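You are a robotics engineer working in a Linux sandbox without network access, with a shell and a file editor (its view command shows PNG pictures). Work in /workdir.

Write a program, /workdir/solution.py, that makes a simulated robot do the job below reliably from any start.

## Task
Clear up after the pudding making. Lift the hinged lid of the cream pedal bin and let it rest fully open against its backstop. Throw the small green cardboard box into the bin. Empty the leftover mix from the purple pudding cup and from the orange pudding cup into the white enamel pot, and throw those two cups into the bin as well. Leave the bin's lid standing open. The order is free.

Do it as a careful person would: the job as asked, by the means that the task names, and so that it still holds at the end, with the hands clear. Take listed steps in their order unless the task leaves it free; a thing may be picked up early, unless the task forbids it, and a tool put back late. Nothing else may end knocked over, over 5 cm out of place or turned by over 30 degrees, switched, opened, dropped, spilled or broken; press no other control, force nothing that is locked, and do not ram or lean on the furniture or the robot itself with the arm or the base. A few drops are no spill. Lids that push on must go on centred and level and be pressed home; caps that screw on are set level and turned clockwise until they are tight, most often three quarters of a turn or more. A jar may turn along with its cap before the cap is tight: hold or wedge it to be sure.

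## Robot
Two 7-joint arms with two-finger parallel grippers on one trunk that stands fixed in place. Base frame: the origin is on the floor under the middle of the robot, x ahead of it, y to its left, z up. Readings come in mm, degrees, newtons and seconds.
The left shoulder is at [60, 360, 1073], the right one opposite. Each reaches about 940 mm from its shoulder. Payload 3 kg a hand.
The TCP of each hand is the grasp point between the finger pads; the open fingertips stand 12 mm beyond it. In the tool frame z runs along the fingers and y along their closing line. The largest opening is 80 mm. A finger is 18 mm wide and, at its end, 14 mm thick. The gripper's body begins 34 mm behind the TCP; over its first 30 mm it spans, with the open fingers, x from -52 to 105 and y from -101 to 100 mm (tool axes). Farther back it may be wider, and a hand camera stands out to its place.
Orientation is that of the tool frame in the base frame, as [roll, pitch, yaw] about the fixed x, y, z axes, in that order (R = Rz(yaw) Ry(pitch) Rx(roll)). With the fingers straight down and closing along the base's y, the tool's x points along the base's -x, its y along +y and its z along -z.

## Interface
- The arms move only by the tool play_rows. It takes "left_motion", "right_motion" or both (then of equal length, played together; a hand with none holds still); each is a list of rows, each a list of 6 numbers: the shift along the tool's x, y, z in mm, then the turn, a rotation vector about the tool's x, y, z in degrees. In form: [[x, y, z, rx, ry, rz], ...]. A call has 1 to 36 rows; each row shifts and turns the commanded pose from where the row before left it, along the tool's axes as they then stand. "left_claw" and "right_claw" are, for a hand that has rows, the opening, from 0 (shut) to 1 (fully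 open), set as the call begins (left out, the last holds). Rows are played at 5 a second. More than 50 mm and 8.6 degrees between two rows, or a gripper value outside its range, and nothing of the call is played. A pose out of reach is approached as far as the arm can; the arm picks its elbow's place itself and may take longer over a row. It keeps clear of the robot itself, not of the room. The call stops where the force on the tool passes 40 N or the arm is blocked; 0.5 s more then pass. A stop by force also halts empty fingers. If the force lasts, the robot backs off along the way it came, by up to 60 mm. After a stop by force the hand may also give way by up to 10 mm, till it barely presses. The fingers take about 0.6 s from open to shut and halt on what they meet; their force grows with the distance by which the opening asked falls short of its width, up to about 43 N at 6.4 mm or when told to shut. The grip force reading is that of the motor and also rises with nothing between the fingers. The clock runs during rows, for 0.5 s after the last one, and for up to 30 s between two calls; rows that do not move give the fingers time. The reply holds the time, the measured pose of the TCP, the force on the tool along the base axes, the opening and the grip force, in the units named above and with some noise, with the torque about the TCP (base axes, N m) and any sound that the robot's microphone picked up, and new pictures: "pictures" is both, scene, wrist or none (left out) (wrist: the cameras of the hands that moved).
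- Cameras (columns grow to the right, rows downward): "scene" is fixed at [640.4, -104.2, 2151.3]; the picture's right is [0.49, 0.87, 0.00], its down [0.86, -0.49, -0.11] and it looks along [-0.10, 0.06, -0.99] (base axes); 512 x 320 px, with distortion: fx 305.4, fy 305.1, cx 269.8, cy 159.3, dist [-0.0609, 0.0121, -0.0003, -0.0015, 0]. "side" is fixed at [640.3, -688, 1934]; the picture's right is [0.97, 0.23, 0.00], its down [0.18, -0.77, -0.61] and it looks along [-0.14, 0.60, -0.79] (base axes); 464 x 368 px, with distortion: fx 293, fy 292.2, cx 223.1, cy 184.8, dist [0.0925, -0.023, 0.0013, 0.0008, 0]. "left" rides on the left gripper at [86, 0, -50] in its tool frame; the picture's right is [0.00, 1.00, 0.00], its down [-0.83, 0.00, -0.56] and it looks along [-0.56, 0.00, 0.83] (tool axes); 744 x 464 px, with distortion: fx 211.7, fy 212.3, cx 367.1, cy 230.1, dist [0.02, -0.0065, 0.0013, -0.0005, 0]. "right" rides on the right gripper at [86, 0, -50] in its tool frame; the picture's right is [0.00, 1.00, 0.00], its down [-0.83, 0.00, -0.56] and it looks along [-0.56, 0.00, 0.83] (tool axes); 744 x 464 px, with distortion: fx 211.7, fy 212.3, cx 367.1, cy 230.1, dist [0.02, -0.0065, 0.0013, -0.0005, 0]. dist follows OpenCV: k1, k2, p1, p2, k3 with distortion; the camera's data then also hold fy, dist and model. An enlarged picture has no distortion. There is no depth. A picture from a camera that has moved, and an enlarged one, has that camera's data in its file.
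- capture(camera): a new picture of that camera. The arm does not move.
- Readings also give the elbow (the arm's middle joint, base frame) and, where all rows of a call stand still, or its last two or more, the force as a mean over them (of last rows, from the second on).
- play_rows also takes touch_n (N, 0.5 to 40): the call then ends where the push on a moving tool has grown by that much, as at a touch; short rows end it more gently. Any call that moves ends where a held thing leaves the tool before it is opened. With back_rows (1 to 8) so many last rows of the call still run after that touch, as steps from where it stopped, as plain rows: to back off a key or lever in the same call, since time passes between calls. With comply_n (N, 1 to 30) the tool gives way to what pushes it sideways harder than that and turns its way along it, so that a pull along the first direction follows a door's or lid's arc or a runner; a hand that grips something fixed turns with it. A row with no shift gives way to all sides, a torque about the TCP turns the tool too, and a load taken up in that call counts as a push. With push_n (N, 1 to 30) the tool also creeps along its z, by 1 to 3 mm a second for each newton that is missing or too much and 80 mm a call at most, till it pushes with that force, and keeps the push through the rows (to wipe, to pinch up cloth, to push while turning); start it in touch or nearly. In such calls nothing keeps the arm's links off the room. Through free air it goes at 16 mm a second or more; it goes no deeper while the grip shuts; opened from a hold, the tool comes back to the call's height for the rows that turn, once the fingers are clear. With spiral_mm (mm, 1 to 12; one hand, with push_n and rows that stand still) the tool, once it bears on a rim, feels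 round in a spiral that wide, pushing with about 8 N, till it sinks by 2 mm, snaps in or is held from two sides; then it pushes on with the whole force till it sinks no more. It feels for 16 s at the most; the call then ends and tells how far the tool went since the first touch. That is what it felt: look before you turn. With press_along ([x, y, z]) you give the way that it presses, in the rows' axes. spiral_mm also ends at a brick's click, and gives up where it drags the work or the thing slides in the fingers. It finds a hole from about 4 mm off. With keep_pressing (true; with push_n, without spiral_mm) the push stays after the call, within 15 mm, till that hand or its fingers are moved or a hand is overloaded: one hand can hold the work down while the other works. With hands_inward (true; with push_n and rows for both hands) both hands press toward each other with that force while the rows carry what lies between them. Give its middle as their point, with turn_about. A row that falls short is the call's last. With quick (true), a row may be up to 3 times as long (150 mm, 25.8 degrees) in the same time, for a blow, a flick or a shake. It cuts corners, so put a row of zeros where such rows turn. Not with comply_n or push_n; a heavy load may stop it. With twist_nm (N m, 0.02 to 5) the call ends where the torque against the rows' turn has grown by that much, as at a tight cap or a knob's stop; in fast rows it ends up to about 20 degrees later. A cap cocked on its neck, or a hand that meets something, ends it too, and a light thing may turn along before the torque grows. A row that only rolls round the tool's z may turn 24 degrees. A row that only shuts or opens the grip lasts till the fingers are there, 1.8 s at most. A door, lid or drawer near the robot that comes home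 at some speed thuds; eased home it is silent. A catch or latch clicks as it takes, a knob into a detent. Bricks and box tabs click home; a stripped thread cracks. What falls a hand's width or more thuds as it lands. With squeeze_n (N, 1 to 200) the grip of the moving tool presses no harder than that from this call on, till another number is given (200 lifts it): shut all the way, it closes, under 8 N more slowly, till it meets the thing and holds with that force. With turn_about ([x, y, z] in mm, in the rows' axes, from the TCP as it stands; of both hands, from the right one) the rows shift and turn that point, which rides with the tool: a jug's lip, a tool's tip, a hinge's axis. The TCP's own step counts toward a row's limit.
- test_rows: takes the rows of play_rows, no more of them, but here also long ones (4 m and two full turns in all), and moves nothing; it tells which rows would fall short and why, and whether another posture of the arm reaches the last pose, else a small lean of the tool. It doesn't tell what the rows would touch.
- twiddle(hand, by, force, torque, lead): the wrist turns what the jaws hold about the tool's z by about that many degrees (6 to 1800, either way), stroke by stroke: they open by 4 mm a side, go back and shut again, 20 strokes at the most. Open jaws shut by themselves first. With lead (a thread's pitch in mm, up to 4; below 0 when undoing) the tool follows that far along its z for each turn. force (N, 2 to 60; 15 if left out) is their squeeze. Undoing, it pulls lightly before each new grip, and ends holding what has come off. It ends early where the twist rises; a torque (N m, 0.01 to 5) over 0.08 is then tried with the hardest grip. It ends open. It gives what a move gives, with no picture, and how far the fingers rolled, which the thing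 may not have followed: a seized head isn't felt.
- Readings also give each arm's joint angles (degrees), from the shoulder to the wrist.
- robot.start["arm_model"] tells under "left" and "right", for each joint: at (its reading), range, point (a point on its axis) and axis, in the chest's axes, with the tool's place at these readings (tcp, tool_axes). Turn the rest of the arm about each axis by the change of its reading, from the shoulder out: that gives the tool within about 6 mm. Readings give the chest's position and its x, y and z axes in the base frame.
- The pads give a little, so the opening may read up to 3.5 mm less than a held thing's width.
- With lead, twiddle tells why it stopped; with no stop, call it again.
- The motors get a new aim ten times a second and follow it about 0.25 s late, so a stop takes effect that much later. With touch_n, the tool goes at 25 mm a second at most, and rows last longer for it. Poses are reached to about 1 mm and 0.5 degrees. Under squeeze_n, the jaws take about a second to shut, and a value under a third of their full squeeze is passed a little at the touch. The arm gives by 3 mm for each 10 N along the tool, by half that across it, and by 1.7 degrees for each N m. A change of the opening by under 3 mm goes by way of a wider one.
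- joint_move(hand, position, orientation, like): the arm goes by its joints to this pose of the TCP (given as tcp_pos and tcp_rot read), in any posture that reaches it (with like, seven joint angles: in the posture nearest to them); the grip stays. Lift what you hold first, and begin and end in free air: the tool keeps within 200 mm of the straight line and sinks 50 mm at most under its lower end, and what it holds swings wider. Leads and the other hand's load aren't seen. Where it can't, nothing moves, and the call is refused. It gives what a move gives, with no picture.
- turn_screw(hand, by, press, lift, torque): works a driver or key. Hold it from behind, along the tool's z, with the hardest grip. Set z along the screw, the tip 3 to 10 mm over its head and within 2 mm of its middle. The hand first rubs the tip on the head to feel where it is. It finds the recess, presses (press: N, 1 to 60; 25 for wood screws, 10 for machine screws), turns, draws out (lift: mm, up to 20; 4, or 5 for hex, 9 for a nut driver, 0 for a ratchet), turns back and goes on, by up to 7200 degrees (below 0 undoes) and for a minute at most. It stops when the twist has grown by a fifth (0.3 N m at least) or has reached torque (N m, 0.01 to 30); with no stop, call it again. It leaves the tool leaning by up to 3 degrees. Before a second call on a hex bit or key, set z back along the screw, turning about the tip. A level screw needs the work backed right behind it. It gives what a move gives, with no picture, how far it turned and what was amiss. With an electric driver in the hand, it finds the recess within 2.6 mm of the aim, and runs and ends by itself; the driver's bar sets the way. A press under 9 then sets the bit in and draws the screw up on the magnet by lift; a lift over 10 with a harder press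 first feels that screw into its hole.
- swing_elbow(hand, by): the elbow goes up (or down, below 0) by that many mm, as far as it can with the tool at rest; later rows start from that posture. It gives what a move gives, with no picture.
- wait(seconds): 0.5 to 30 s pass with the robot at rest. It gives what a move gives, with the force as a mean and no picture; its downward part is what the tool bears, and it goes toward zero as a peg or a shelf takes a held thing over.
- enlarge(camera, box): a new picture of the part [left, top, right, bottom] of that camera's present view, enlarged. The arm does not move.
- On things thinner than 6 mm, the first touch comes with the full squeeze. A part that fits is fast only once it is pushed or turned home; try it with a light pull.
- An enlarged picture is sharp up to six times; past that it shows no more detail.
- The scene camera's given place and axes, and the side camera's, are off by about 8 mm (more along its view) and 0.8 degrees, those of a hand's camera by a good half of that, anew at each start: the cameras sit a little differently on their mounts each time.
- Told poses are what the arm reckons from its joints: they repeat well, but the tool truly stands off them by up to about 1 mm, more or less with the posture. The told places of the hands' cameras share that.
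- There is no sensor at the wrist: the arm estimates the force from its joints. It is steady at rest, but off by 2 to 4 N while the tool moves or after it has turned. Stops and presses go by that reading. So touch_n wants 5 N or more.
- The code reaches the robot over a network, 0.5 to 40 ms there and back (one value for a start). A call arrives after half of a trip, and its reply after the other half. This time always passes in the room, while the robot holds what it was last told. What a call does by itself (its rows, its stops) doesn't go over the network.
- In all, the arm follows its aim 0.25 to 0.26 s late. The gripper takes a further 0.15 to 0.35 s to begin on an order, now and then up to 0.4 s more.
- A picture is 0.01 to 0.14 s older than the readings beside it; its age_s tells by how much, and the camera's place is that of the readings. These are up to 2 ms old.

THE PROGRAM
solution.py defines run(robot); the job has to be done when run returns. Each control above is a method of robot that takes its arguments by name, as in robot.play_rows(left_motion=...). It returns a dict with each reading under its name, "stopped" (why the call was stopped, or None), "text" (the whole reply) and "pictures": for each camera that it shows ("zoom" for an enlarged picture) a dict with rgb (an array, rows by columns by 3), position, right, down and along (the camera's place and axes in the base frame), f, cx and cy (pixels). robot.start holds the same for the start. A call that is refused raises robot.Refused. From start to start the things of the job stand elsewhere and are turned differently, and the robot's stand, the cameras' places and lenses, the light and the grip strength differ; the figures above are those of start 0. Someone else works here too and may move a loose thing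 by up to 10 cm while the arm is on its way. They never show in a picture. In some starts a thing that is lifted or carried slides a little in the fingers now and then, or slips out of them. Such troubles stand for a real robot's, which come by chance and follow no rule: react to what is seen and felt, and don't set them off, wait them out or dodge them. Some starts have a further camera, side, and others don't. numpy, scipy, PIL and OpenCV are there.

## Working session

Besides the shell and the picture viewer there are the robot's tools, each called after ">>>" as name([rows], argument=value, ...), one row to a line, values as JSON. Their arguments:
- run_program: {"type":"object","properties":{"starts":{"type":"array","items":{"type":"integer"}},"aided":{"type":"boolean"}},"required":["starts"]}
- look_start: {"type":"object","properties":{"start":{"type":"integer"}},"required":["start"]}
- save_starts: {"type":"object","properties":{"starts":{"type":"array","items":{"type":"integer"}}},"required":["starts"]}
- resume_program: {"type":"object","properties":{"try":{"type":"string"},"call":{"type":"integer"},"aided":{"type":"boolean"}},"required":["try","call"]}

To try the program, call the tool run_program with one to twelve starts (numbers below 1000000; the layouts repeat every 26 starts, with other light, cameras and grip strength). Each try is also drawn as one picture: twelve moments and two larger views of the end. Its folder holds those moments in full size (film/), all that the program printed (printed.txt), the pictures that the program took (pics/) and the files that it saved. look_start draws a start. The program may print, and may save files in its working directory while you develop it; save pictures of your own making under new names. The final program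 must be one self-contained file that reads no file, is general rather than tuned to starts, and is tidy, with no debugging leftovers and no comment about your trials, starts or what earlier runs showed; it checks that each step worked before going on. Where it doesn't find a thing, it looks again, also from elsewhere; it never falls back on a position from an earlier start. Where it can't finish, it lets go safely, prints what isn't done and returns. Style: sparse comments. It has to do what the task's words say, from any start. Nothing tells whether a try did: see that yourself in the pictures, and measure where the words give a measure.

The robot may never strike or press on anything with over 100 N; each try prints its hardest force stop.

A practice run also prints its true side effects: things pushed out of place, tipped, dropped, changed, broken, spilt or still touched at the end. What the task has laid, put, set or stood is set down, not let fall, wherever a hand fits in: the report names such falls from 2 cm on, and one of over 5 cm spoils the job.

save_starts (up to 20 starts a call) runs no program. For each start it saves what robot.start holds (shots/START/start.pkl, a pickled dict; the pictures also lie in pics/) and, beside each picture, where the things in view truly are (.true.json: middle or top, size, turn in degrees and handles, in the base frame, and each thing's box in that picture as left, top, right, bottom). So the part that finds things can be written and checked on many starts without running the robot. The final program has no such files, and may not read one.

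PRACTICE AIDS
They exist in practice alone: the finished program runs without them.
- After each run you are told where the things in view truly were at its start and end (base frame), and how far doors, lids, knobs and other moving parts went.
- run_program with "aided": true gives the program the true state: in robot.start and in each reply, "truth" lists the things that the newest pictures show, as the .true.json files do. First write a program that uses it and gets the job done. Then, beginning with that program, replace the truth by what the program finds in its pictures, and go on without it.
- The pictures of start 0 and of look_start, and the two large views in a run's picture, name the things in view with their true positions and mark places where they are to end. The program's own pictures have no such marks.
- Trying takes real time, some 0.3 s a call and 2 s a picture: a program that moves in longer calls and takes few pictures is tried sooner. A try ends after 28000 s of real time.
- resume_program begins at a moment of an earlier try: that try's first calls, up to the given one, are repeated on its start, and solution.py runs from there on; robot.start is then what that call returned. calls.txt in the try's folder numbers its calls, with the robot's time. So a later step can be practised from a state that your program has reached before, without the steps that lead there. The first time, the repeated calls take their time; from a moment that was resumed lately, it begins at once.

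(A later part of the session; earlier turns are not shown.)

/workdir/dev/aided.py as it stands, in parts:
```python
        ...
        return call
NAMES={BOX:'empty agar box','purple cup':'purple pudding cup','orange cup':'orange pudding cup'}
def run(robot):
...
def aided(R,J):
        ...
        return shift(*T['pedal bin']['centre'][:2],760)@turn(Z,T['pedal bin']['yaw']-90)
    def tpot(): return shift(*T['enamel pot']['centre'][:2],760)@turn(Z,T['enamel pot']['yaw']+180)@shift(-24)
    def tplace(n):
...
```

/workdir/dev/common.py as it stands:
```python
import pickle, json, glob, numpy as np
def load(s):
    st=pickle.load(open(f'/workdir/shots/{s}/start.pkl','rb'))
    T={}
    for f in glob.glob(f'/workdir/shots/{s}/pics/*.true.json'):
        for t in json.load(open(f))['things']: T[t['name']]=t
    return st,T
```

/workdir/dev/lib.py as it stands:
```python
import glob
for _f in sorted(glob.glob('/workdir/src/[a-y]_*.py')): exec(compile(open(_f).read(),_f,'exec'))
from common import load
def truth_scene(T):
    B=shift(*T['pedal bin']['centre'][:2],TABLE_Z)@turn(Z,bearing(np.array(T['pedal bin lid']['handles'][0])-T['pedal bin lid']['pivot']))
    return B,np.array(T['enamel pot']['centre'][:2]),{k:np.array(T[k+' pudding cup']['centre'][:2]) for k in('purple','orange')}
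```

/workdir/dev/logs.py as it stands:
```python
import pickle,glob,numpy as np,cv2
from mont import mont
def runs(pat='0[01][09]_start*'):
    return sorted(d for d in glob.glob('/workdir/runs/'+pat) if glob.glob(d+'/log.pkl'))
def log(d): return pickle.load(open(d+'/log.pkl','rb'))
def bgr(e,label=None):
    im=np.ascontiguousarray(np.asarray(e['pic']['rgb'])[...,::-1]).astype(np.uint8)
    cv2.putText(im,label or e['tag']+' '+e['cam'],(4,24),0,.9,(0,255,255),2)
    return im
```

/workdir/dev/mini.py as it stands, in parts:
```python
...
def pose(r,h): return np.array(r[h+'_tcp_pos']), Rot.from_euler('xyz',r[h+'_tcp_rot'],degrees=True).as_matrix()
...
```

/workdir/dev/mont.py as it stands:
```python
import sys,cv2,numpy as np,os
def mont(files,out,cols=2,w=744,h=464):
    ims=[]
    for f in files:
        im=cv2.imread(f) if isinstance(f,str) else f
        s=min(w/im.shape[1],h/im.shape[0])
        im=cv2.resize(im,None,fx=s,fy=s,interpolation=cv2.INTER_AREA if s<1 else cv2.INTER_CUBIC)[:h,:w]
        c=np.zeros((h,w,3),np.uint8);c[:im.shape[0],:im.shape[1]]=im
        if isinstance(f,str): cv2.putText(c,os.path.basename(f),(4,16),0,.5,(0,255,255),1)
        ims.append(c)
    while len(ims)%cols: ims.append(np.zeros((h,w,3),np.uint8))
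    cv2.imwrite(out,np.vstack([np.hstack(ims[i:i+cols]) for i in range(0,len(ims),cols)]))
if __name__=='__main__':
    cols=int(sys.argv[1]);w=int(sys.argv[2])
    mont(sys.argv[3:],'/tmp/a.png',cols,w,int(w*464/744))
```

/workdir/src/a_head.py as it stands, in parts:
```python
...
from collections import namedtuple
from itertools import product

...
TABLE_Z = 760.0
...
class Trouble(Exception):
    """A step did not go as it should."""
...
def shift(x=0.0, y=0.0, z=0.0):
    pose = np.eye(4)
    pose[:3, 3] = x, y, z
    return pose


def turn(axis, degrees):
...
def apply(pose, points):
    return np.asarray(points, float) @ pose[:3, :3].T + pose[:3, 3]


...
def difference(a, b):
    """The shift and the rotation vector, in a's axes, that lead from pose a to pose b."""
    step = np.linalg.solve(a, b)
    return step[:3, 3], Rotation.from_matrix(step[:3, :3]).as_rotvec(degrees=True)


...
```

View /tmp/a.png

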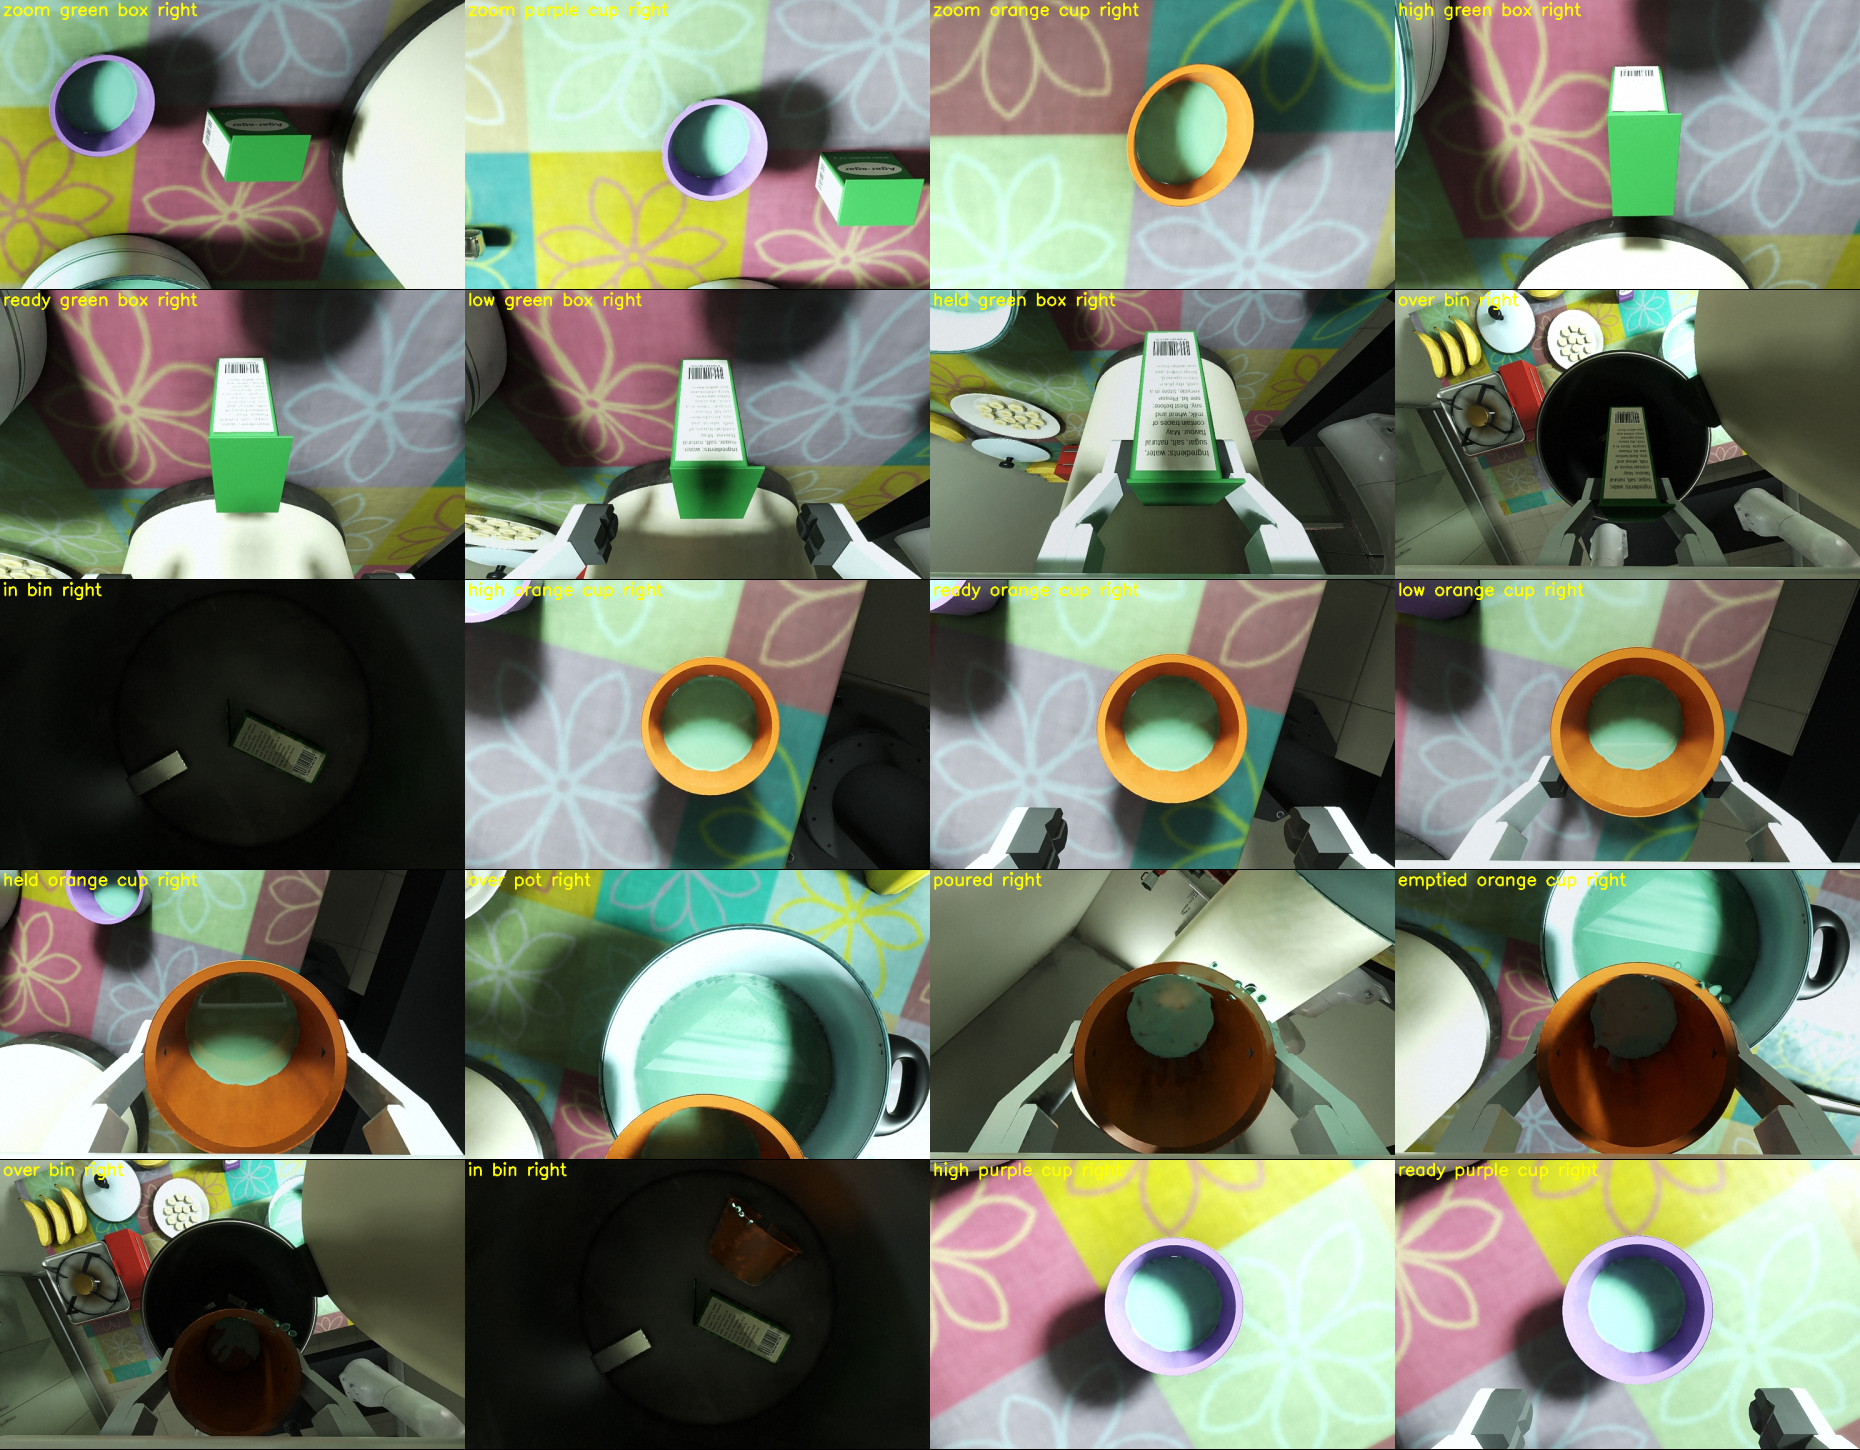

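```bash
cd /workdir/dev && python3 -c "
from logs import *
ims=[]
for d in runs()[:14]:
    L=log(d)
    for e in L:
        if e['tag'].startswith(('poured','emptied')) or e['tag'] in('held purple cup','held orange cup'): ims.append(bgr(e,d[-7:])[100:,170:574])
mont(ims,'/tmp/a.png',12,160,144)
"
```

```text
(no output)
```

View /tmp/a.png

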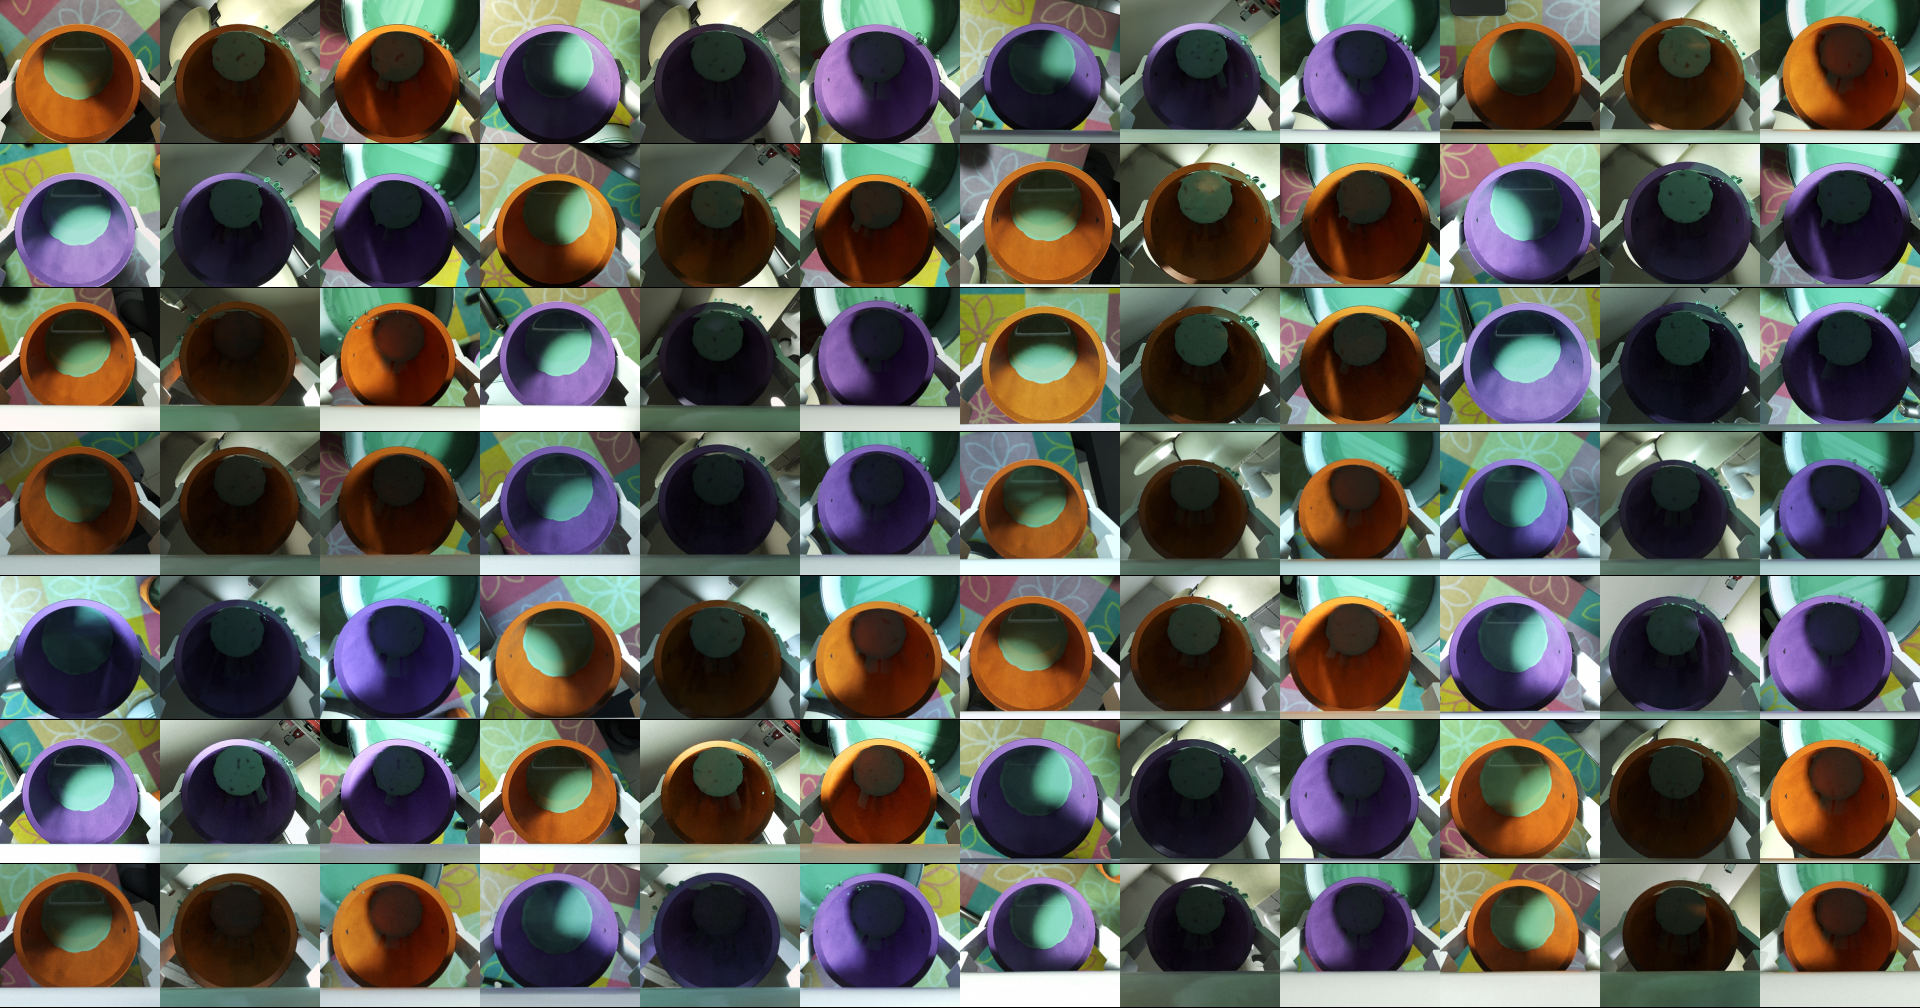

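```bash
cd /workdir && cat > src/c_view.py <<'EOF'


# Pictures

class View:
    """An undistorted picture with its camera."""

    def __init__(self, picture, mount_error):
        self.rgb = np.asarray(picture["rgb"], np.float32)
        self.f, self.centre = picture["f"], np.array([picture["cx"], picture["cy"]])
        self.told = shift(*picture["position"])
        self.told[:3, :3] = np.column_stack([picture["right"], picture["down"], picture["along"]])
        self.pose = self.told @ mount_error

    @property
    def eye(self):
        return self.pose[:3, 3]

    def project(self, points):
        p = (np.asarray(points, float) - self.eye) @ self.pose[:3, :3]
        return self.centre + self.f * p[..., :2] / np.maximum(p[..., 2:], 1)

    def cast(self, pixels, z):
        """Where the rays through the pixels reach the height z."""
        flat = (np.asarray(pixels, float) - self.centre) / self.f
        rays = flat @ self.pose[:3, :2].T + self.pose[:3, 2]
        return self.eye + rays * (z - self.eye[2]) / np.minimum(rays[..., 2:], -1e-3)

    def sample(self, points, image=None):
        """The picture's values at these points in space; NaN outside of it."""
        return pick(self.rgb if image is None else image, self.project(points))


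def pick(image, pixels):
    at = pixels.reshape(-1, pixels.shape[-2], 2).astype(np.float32)
    values = [cv2.remap(image, at[k:k + 30000], None, cv2.INTER_LINEAR, borderValue=(np.nan,) * 4)
              for k in range(0, len(at), 30000)]
    return np.concatenate(values).reshape(pixels.shape[:-1] + image.shape[2:])


def grid(*axes):
    return np.stack(np.meshgrid(*axes, indexing="ij"), -1)


def cloth_pattern(view, plane):
    """The table seen from straight above, with its contrast evened out, and where it is in view."""
    grey = np.log(view.sample(plane).mean(-1) + 10)
    seen = np.isfinite(grey)
    grey = np.where(seen, grey, 4).astype(np.float32)
    detail = cv2.GaussianBlur(grey, None, 1) - cv2.GaussianBlur(grey, None, 4)
    detail /= np.sqrt(cv2.GaussianBlur(detail ** 2, None, 8)) + 0.01
    return np.clip(128 + 50 * detail, 0, 255).astype(np.uint8), cv2.erode(seen.astype(np.uint8), np.ones((25, 25)))


def find_mount_error(views):
    """How the camera sits on its mount: the correction that makes the cloth's pattern agree between views."""
    corner, step = np.array([200, -900, TABLE_Z]), 2.0
    plane = corner + step * grid(np.arange(400), np.arange(900), [0])[:, :, 0]
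    patterns = [(view, *cloth_pattern(view, plane)) for view in views]
    matches = []
    for (a, image_a, seen_a), (b, image_b, seen_b) in combinations(patterns, 2):
        spots = cv2.goodFeaturesToTrack(image_a, 500, 0.05, 10, mask=seen_a & seen_b, blockSize=15)
        if spots is None:
            continue
        moved, tracked, misfit = cv2.calcOpticalFlowPyrLK(image_a, image_b, spots, None, winSize=(27, 27), maxLevel=2)
        good = (tracked[:, 0] == 1) & (misfit[:, 0] < 14) & (np.linalg.norm(moved - spots, axis=2)[:, 0] < 16)
        if good.any():
            ends = [corner + step * np.pad(p[good, 0, ::-1], ((0, 0), (0, 1))) for p in (spots, moved)]
            matches.append((a, a.project(ends[0]), b, b.project(ends[1])))
    if sum(len(match[1]) for match in matches) < 40:
        raise Trouble("too little of the cloth is in view to calibrate the camera")

    def correction(p):
        return shift(*6 * p[:3]) @ turn(X, 0.6 * p[3]) @ turn(Y, 0.6 * p[4]) @ turn(Z, 0.6 * p[5])

    def disagreement(p):
        for view in views:
            view.pose = view.told @ correction(p)
        gaps = [(a.cast(in_a, TABLE_Z) - b.cast(in_b, TABLE_Z))[:, :2].ravel() for a, in_a, b, in_b in matches]
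        return np.concatenate([*gaps, 0.3 * p])

    best = np.zeros(6)
    for scale in (4, 0.5):
        best = least_squares(disagreement, best, loss="cauchy", f_scale=scale).x
    global DBG; DBG = disagreement(best), [len(m[1]) for m in matches]
    return correction(best)
EOF
sed -i 's/^from itertools import product/from itertools import combinations, product/' src/a_head.py
cd dev && cat > cal.py <<'EOF'
from lib import *
from logs import *
import time,sys,lib
out={}
for d in runs(*sys.argv[1:]):
    L=log(d)
    for cam in('left','right'):
        V=[View(e['pic'],np.eye(4)) for e in L if e['cam']==cam and e['tag'].startswith('wide')]
        t=time.time();M=find_mount_error(V);t=time.time()-t
        r,n=lib.DBG
        M2=find_mount_error([View(e['pic'],np.eye(4)) for e in L if e['cam']==cam and e['tag'].startswith('wide')][1:])
        M3=find_mount_error(V)
        f=lambda M:np.concatenate(difference(np.eye(4),M)).round(2)
        print(d[-8:],cam,f(M),n,round(np.median(abs(r)),2),round(t,2),'|',(f(M2)-f(M))[:3].round(1),(f(M3)-f(M))[:3].round(1),sum(lib.DBG[1]))
        out[cam]=M3
    pickle.dump(out,open(d+'/mount.pkl','wb'))
EOF
python3 cal.py
```

```text
9_start1 left [-0.71  2.09  5.2   0.01 -0.19 -0.07] [194, 107, 240, 87, 162, 134] 0.24 0.34 | [1.6 0.2 0.7] [ 0. -0. -0.] 901
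9_start1 right [ 1.84 -3.34  4.76 -0.23  0.15  0.15] [297, 209, 330, 173, 295, 235] 0.2 0.22 | [-0.4 -0.  -0.4] [ 0. -0.  0.] 1532
9_start4 left [ 4.1  -1.84  2.19  0.05  0.58  0.61] [182, 133, 260, 132, 208, 182] 0.31 0.2 | [0.  0.6 2.6] [ 0.   0.  -0.1] 1091
9_start4 right [ 2.66 -2.89  0.59 -0.4  -0.74  0.06] [245, 235, 314, 168, 237, 228] 0.23 0.23 | [-3.4  0.2  0.5] [ 0. -0. -0.] 1422
_start10 left [-0.23 -1.64 -2.88 -0.31 -0.38 -0.05] [138, 83, 167, 82, 136, 115] 0.19 0.2 | [0.1 0.2 2.2] [ 0.  0. -0.] 732
_start10 right [ 3.62 -6.69  0.99  0.1  -0.04  0.24] [262, 272, 333, 199, 273, 271] 0.16 0.23 | [-0.3  0.3  0.2] [ 0. -0.  0.] 1630
_start11 left [-1.19 -1.34  4.16 -0.24 -0.08 -0.31] [170, 115, 276, 112, 172, 148] 0.26 0.35 | [-3.5 -0.1  1.9] [ 0. -0.  0.] 986
_start11 right [-1.6  -0.82  5.48  0.02 -0.72  0.4 ] [200, 180, 278, 188, 279, 243] 0.26 0.24 | [-0.   0.8  1.4] [ 0.  0. -0.] 1366
_start16 left [ 6.38 -4.04  0.65 -0.42 -0.23  0.28] [174, 105, 262, 88, 151, 128] 0.32 0.21 | [-0.8 -0.2  3.2] [-0. -0.  0.] 916
_start16 right [ 0.28  2.25 -0.46  0.07  0.28 -0.74] [289, 238, 387, 155, 275, 238] 0.26 0.18 | [ 2.4 -0.  -0.5] [-0. -0. -0.] 1623
_start18 left [-0.12  0.89 10.03  0.    0.1  -0.08] [231, 141, 271, 121, 233, 170] 0.16 0.24 | [-1.8  0.2  0. ] [0. 0. 0.] 1140
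_start18 right [-2.92 -0.64  4.73 -0.42  0.34  0.21] [281, 247, 243, 180, 254, 262] 0.19 0.24 | [0.  0.2 0.3] [-0. -0.  0.] 1458
0_start2 left [ 5.9  -3.16 -1.44 -0.47  0.11  0.17] [78, 42, 104, 55, 118, 85] 0.27 0.21 | [-0.8  0.6 -1. ] [ 0.   0.  -0.1] 487
0_start2 right [ 2.77  1.38  1.15 -0.29 -0.04  0.14] [288, 207, 234, 232, 296, 267] 0.21 0.24 | [-1.6  0.1  0.5] [0. 0. 0.] 1549
_start20 left [ 1.01 -2.61  3.05  0.2   0.05  0.21] [174, 128, 233, 90, 164, 120] 0.24 0.2 | [-1.3 -0.6  1.8] [ 0.  -0.   0.1] 904
_start20 right [ 4.05 -6.57 -6.62  0.04  0.29  0.14] [350, 240, 370, 179, 317, 238] 0.18 0.21 | [0.4 0.2 0.1] [-0. -0. -0.] 1739
_start23 left [-4.19  0.77 -3.85 -0.04  0.12  0.37] [186, 109, 245, 97, 168, 146] 0.18 0.19 | [-1.8  0.3  0.3] [-0. -0. -0.] 967
_start23 right [-2.07 -3.26  5.37 -0.25  0.74  0.21] [306, 252, 358, 207, 298, 255] 0.35 0.22 | [ 5.6 -0.5 -1. ] [-0.   0.1 -0.1] 1645
0_start3 left [ 0.08  0.81 -3.54  0.31 -0.24  0.71] [246, 138, 297, 124, 208, 174] 0.18 0.22 | [-1.9  0.3 -0.6] [ 0.  0. -0.] 1209
0_start3 right [ 4.83 -1.87  2.52  0.36  0.33 -0.03] [329, 254, 308, 211, 314, 270] 0.2 0.23 | [0.6 0.1 0.6] [ 0.  -0.   0.1] 1715
0_start5 left [-2.87  0.2  -1.47 -0.09 -0.03  0.32] [191, 133, 226, 138, 198, 178] 0.19 0.22 | [ 0.8 -0.4  0.5] [-0.  -0.1  0. ] 1104
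0_start5 right [ 0.86 -1.96 -3.07 -0.13 -0.27  0.08] [191, 202, 164, 191, 225, 251] 0.29 0.2 | [-0.4  0.  -0.2] [ 0. -0.  0.] 1216
0_start6 left [ 3.59  2.98  4.64 -0.23  0.08 -0.24] [218, 119, 293, 121, 197, 164] 0.24 0.21 | [ 0.9 -0.6  1. ] [ 0.   0.1 -0.1] 1112
0_start6 right [ 6.16 -0.81  3.23 -0.02 -0.32 -0.09] [325, 227, 295, 182, 291, 261] 0.3 0.21 | [-1.9  0.4 -0.5] [0.  0.  0.1] 1600
0_start7 left [ 6.38 -0.47 -7.61 -0.3   0.74 -0.24] [197, 128, 270, 87, 167, 141] 0.26 0.26 | [-3.4 -0.2  0.6] [-0.  0. -0.] 1022
0_start7 right [ 1.71  3.91  5.14 -0.1   0.12  0.28] [327, 230, 289, 189, 323, 265] 0.34 0.2 | [3.9 0.1 0.1] [-0.  0. -0.] 1639
0_start8 left [ 0.96  1.44 -0.27 -0.03 -0.22  0.03] [195, 125, 255, 120, 202, 164] 0.2 0.2 | [-0.4 -0.   1.1] [-0. -0.  0.] 1046
0_start8 right [ 0.37  3.09 -6.02  0.    0.27  0.52] [271, 211, 313, 178, 268, 261] 0.19 0.21 | [ 1.5  0.  -0.1] [-0.  0. -0.] 1530
```

```bash
cd /workdir/dev && cat > cal2.py <<'EOF'
from lib import *
from logs import *
import time,sys,lib
def ring(r,n=72):
    a=np.linspace(0,2*np.pi,n,endpoint=False);return r*np.column_stack([np.cos(a),np.sin(a),0*a])
def fitring(v,c,r,z,free=False):
    im=np.sqrt(v.rgb)
    def cost(p,d):
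        C=np.array([p[0],p[1],z]);R=p[2] if free else r
        a=v.sample(C+ring(R-d),im);b=v.sample(C+ring(R+d),im)
        return -np.nanmean(np.sqrt(np.linalg.norm(a-b,axis=-1)))
    p=np.array([*c[:2],r])
    for d,span in((2,12),(1,3),(.5,1),(.25,.5)):
        G=grid(*[np.linspace(-span,span,11)]*2,np.linspace(-span/4,span/4,5) if free else [0]).reshape(-1,3)+p
        p=G[np.argmin([cost(g,d) for g in G])]
    return p
if __name__=='__main__':
  E={}
  for d in runs(*sys.argv[1:]):
    L=log(d);M=pickle.load(open(d+'/mount.pkl','rb'))['right'];s=d[-8:]
    for e in L:
        w=e['tag'].split()
        if len(w)==3 and w[2]=='cup' and w[0] in('high','ready','low'):
            c=e['truth'][w[1]+' pudding cup']['centre']
            p=fitring(View(e['pic'],M),c,39,807,True);err=p-[*c[:2],39]
            s+=f' {w[0][0]}{err.round(1)}';E.setdefault(w[0],[]).append(err)
    print(s)
  for k in E: print(k,np.mean(E[k],0).round(2),np.std(E[k],0).round(2))
EOF
python3 cal2.py
```

```text
9_start1 h[-0.3  1.5 -2.6] r[-0.7  1.3 -3. ] l[-0.3 -1.6 -2.1] h[-1.1  2.7 -2.8] r[-2.   2.3 -3.2] l[-1.6  0.3 -2.4]
9_start4 h[-0.5  4.5 -2.7] r[-0.5  4.7 -3.2] l[-0.9  2.1 -2.4] h[ 1.5  2.2 -2.7] r[ 1.6  1.9 -3.2] l[ 1.5 -0.3 -2. ]
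_start10 h[-0.6  1.6 -2.5] r[-0.8  1.2 -2.8] l[ 1.2  0.8 -3.1] h[-0.7  2.3 -2.5] r[-1.4  1.8 -2.9] l[-0.1  2.1 -3.2]
_start11 h[-2.3  1.6 -2.6] r[-2.5  0.9 -2.9] l[-1.6 -1.5 -1.9] h[-1.6  1.2 -2.6] r[-0.1  1.1 -3. ] l[-0.1 -1.2 -2. ]
_start16 h[-0.4  2.5 -2.7] r[ 0.2  2.5 -3.2] l[ 1.  -0.7 -2.4] h[ 0.3  2.8 -2.7] r[ 0.2  2.3 -3.2] l[ 1.  -0.3 -2.5]
_start18 h[-1.9  2.2 -2.7] r[-1.2  1.6 -3.1] l[-1.  -1.1 -2.1] h[-0.9  2.1 -2.6] r[-0.9  1.6 -3.1] l[-1.1 -0.7 -2.2]
0_start2 h[ 0.3 -0.2 -0.4] r[-0.1 -0.2 -1.2] l[ 0.6 -0.7 -2.1] h[-1.3  3.4 -2.7] r[-1.6  3.3 -3.1] l[-1.3  1.  -2.2]
_start20 h[-0.2 -0.3 -0.3] r[-0.2 -1.1 -0.8] l[-0.4 -1.3 -1.4] h[-0.7  2.  -2.5] r[-0.9  2.  -2.9] l[ 0.5  1.1 -3.3]
_start23 h[-0.6  0.7 -2.8] r[-0.8  0.4 -3.1] l[-0.9 -2.1 -1.9] h[ 0.8  3.4 -2.6] r[ 1.   3.7 -2.9] l[ 1.1  1.2 -2. ]
0_start3 h[ 0.1  1.1 -2.6] r[ 0.5 -1.2 -1.1] l[ 0.6 -2.2 -2.3] h[-0.7  1.5 -2.8] r[-1.3  1.7 -3.2] l[-0.8 -0.8 -2.2]
0_start5 h[-0.7  1.5 -2.5] r[ 0.1  1.5 -2.8] l[-0.1 -1.5 -2.1] h[ 0.   1.9 -2.6] r[ 0.1  1.7 -2.8] l[-0.8  0.8 -3.4]
0_start6 h[-0.2  4.5 -2.4] r[-0.7  4.1 -2.7] l[-0.9  4.4 -3.2] h[ 0.   2.2 -0.4] r[-0.5  1.5 -0.5] l[-0.8  1.4 -0.8]
0_start7 h[-1.5  1.  -2.8] r[-0.1 -1.3 -1.2] l[-0.1 -1.6 -2.6] h[-1.7  1.1 -2.8] r[-2.1  0.8 -3.4] l[-1.4 -1.3 -2.8]
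0_start8 h[ 0.1  4.3 -2.6] r[ 0.2  4.  -2.9] l[-0.1  1.4 -1.9] h[-1.4  3.8 -2.6] r[-1.1  4.  -2.9] l[-1.   1.3 -2. ]
high [-0.58  2.11 -2.4 ] [0.83 1.23 0.71]
ready [-0.56  1.72 -2.67] [0.91 1.54 0.82]
low [-0.28 -0.04 -2.31] [0.89 1.53 0.57]
```

```bash
cd /workdir/dev && cat >> logs.py <<'EOF'
def draw(im,v,pts,col=(0,0,255),closed=True):
    cv2.polylines(im,[np.round(v.project(pts)*16).astype(np.int32)],closed,col,1,cv2.LINE_AA,4)
def dots(im,v,pts,col=(0,0,255)):
    for p in v.project(np.reshape(pts,(-1,3))):
        if abs(p).max()<5000: cv2.circle(im,tuple(int(k) for k in np.round(p*16)),16,col,-1,cv2.LINE_AA,4)
def mount(d): return pickle.load(open(d+'/mount.pkl','rb'))
EOF
python3 -c "
from cal2 import *
ims=[]
for d in ('/workdir/runs/010_start6','/workdir/runs/010_start20'):
  L=log(d);M=mount(d)['right']
  for e in L:
    w=e['tag'].split()
    if e['tag'] in('high purple cup','ready purple cup','low purple cup'):
        c=e['truth'][w[1]+' pudding cup']['centre'];v=View(e['pic'],M);im=bgr(e)
        dots(im,v,ring(39,36)+[*c[:2],807]);dots(im,v,ring(35,36)+[*c[:2],807],(0,255,0));ims.append(im[70:410,172:572])
mont(ims,'/tmp/a.png',3,600,510)
"
```

```text
(no output)
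```

View /tmp/a.png

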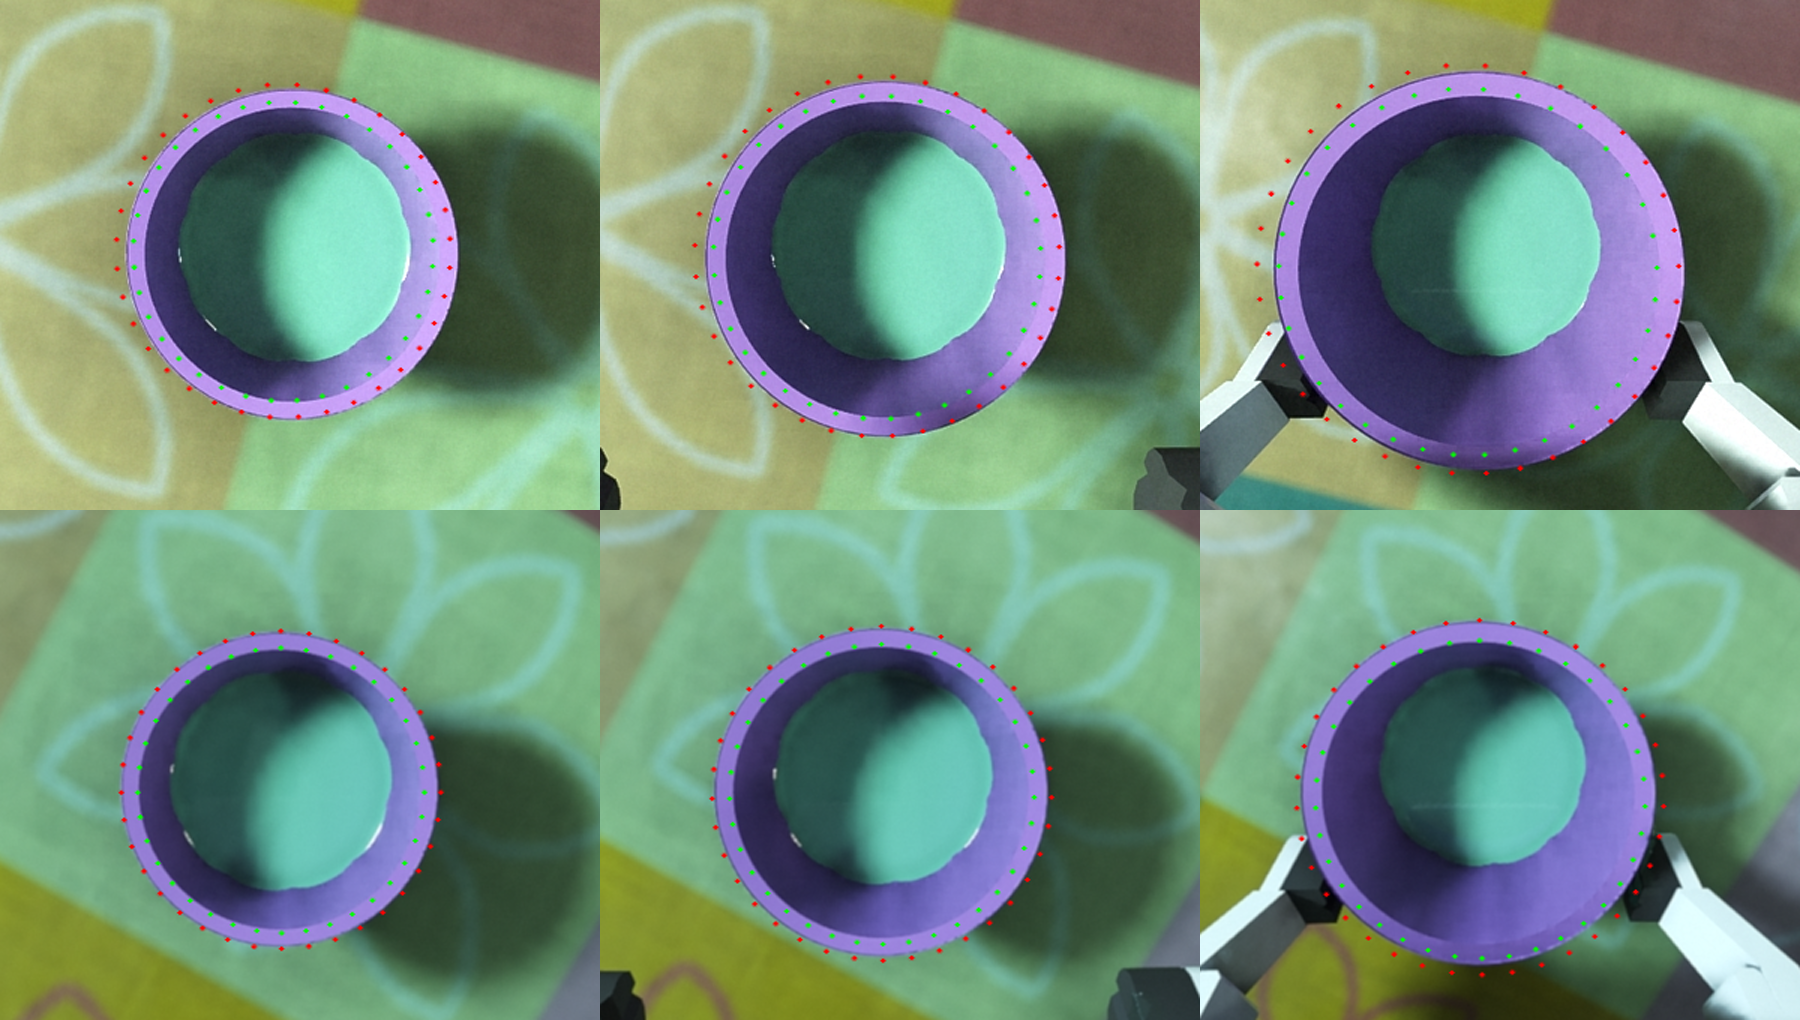

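```bash
cd /workdir/dev && cat > col.py <<'EOF'
from cal2 import *
S={k:[] for k in('purple','orange','box','mint','cloth')}
for d in runs(*sys.argv[1:]):
    L=log(d);M=mount(d)['right']
    for e in L:
        w=e['tag'].split();v=View(e['pic'],M);im=cv2.GaussianBlur(v.rgb,None,1)
        if w[0] in('zoom','high','ready') and w[-1]=='cup':
            c=np.array([*e['truth'][w[1]+' pudding cup']['centre'][:2],807])
            S[w[1]].append(v.sample(np.vstack([ring(36)+c,ring(33.5)+c]),im));S['mint'].append(v.sample(ring(12)+c-[0,0,25],im))
            S['cloth'].append(v.sample(np.vstack([ring(r)+c for r in(50,60)]),im))
        if w[0] in('zoom','high','ready') and w[-1]=='box':
            t=e['truth']['empty agar box'];P=shift(*t['centre'][:2],835)@turn(Z,t['yaw'])
            S['box'].append(v.sample(apply(P,grid(np.linspace(-23,23,8),np.linspace(-10,10,4),[0]).reshape(-1,3)),im))
        if w[0]=='survey' and 0:pass
    e=[e for e in L if e['tag']=='survey'][-1];v=View(e['pic'],M);T=e['truth']
    G=grid(np.arange(380,T['enamel pot']['centre'][0]-130,8),np.arange(-700,0,8),[760]).reshape(-1,3)
    for n in('purple','orange'): G=G[np.linalg.norm((G-T[n+' pudding cup']['centre'])[:,:2],axis=1)>80]
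    S['cloth'].append(v.sample(G,cv2.GaussianBlur(v.rgb,None,1)))
ims=[]
for k in S:
    a=np.vstack(S[k]);a=a[np.isfinite(a[:,0])]
    hsv=cv2.cvtColor(a[None]/255,cv2.COLOR_RGB2HSV)[0]
    im=np.full((400,900,3),90,np.uint8)
    for x in range(0,360,20): cv2.line(im,(int(x*2.5),0),(int(x*2.5),400),(60,60,60));cv2.putText(im,str(x),(int(x*2.5),396),0,.4,(255,255,255))
    for y in range(0,400,40): cv2.line(im,(0,y),(900,y),(60,60,60))
    for c,(h,s,val) in zip(a,hsv): cv2.circle(im,(int(h*2.5),int(399-s*399)),1,c[::-1].tolist(),-1)
    cv2.putText(im,k,(400,20),0,.7,(255,255,255));ims.append(im)
    print(k,np.percentile(hsv,[.5,2,10,50,90,98,99.5],axis=0).T.round(2).tolist())
mont(ims,'/tmp/a.png',2,900,400)
EOF
python3 col.py | sed -e 's/\(\.[0-9][0-9]\)[0-9]*/\1/g'
```

```text
purple [[44.99, 157.43, 231.86, 258.73, 275.44, 289.7, 300.44], [0.05, 0.09, 0.16, 0.33, 0.47, 0.55, 0.59], [0.21, 0.3, 0.43, 0.87, 0.99, 1.0, 1.0]]
orange [[16.25, 17.45, 22.25, 31.59, 40.43, 92.71, 138.12], [0.31, 0.37, 0.58, 0.79, 0.86, 0.91, 0.93], [0.16, 0.26, 0.44, 0.87, 0.99, 1.0, 1.0]]
box [[126.25, 126.48, 127.02, 131.46, 137.1, 144.95, 145.7], [0.57, 0.59, 0.62, 0.66, 0.7, 0.72, 0.73], [0.4, 0.41, 0.54, 0.68, 0.83, 0.89, 0.93]]
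mint [[82.24, 89.03, 114.19, 155.47, 172.34, 179.94, 189.57], [0.16, 0.19, 0.25, 0.38, 0.47, 0.51, 0.53], [0.18, 0.2, 0.25, 0.62, 0.96, 1.0, 1.0]]
cloth [[1.87, 5.87, 40.16, 124.99, 243.89, 352.97, 358.15], [0.01, 0.03, 0.08, 0.25, 0.6, 0.77, 0.8], [0.1, 0.14, 0.32, 0.69, 0.89, 0.99, 1.0]]
```

View /tmp/a.png

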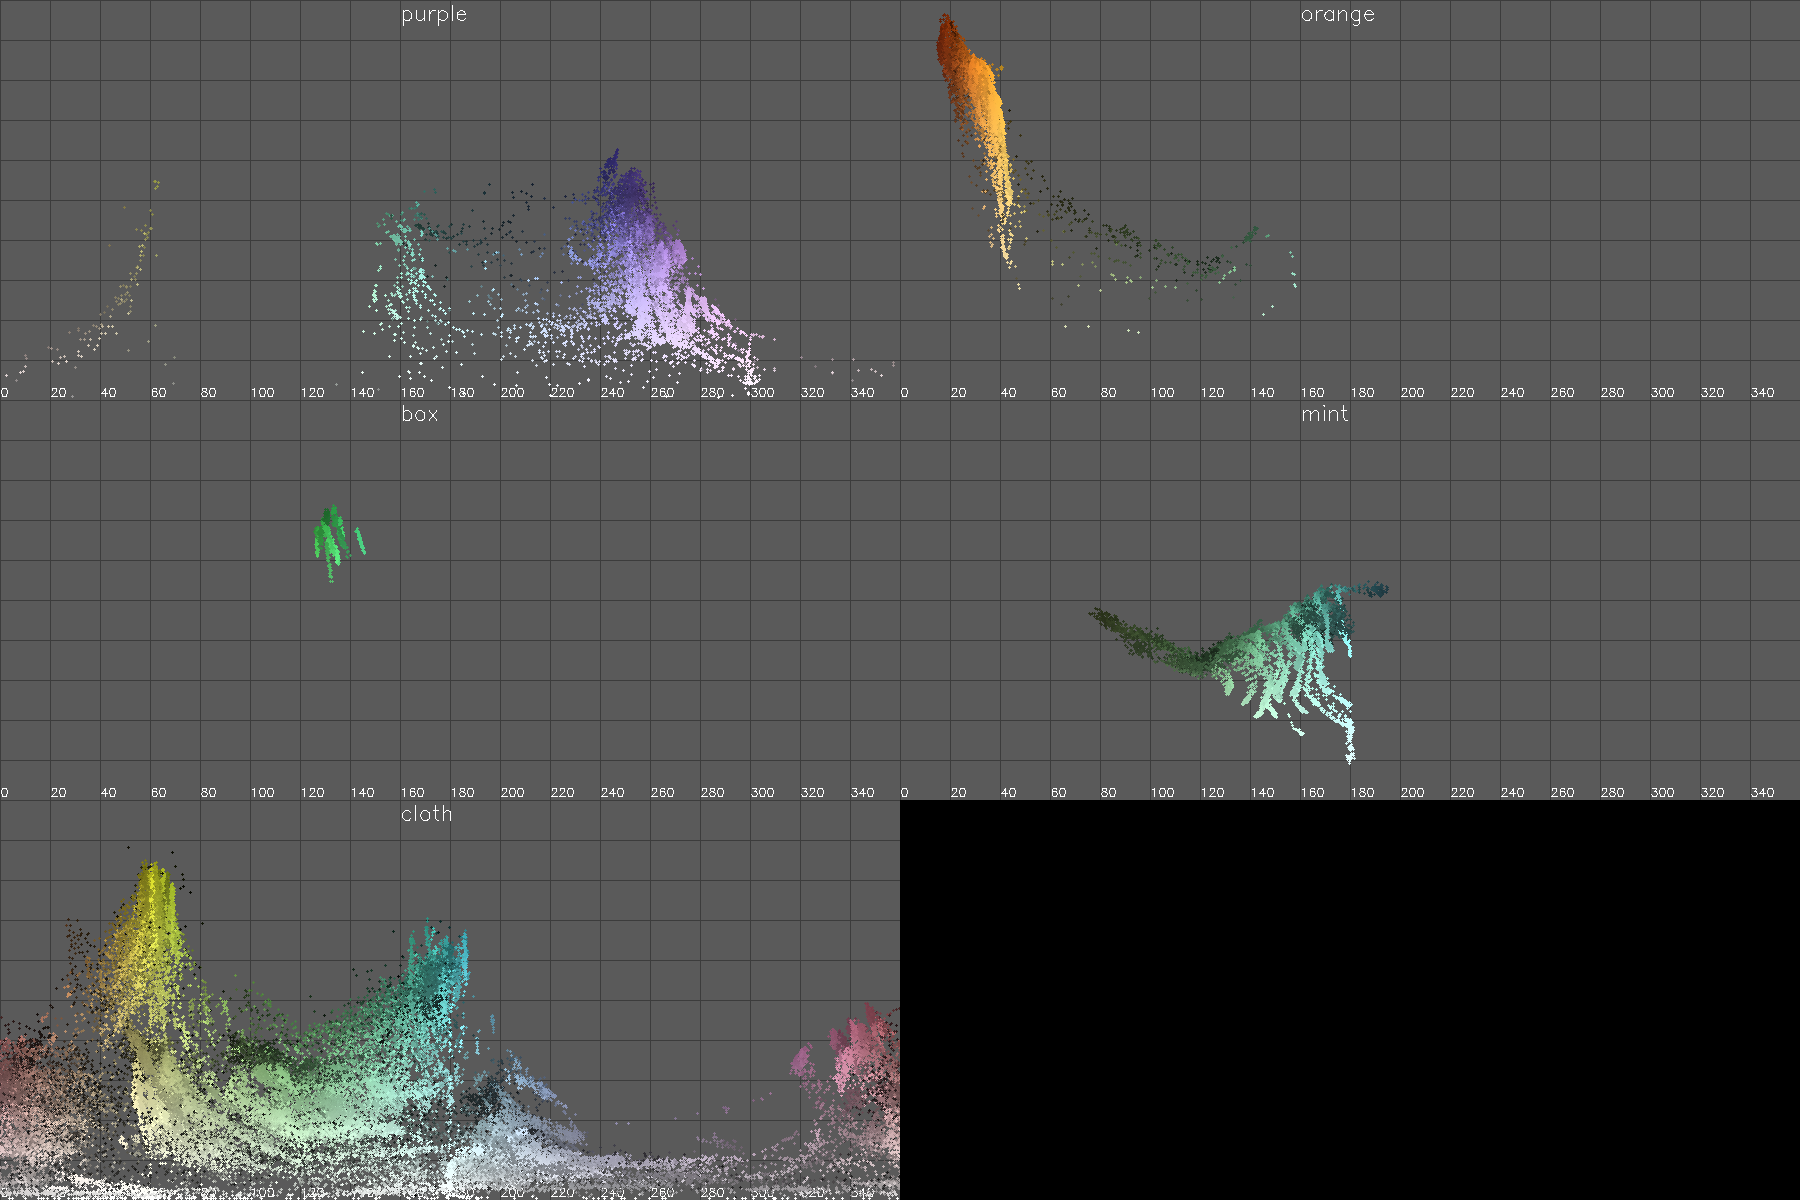

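```bash
cd /workdir/dev && python3 -c "
from logs import *
ims=[]
for d in runs():
    L=log(d)
    for t in ('zoom purple cup','high purple cup','low purple cup'):
        e=[e for e in L if e['tag']==t][0]; ims.append(bgr(e)[40:420,170:574])
mont(ims,'/tmp/a.png',9,210,198)
"
```

```text
(no output)
```

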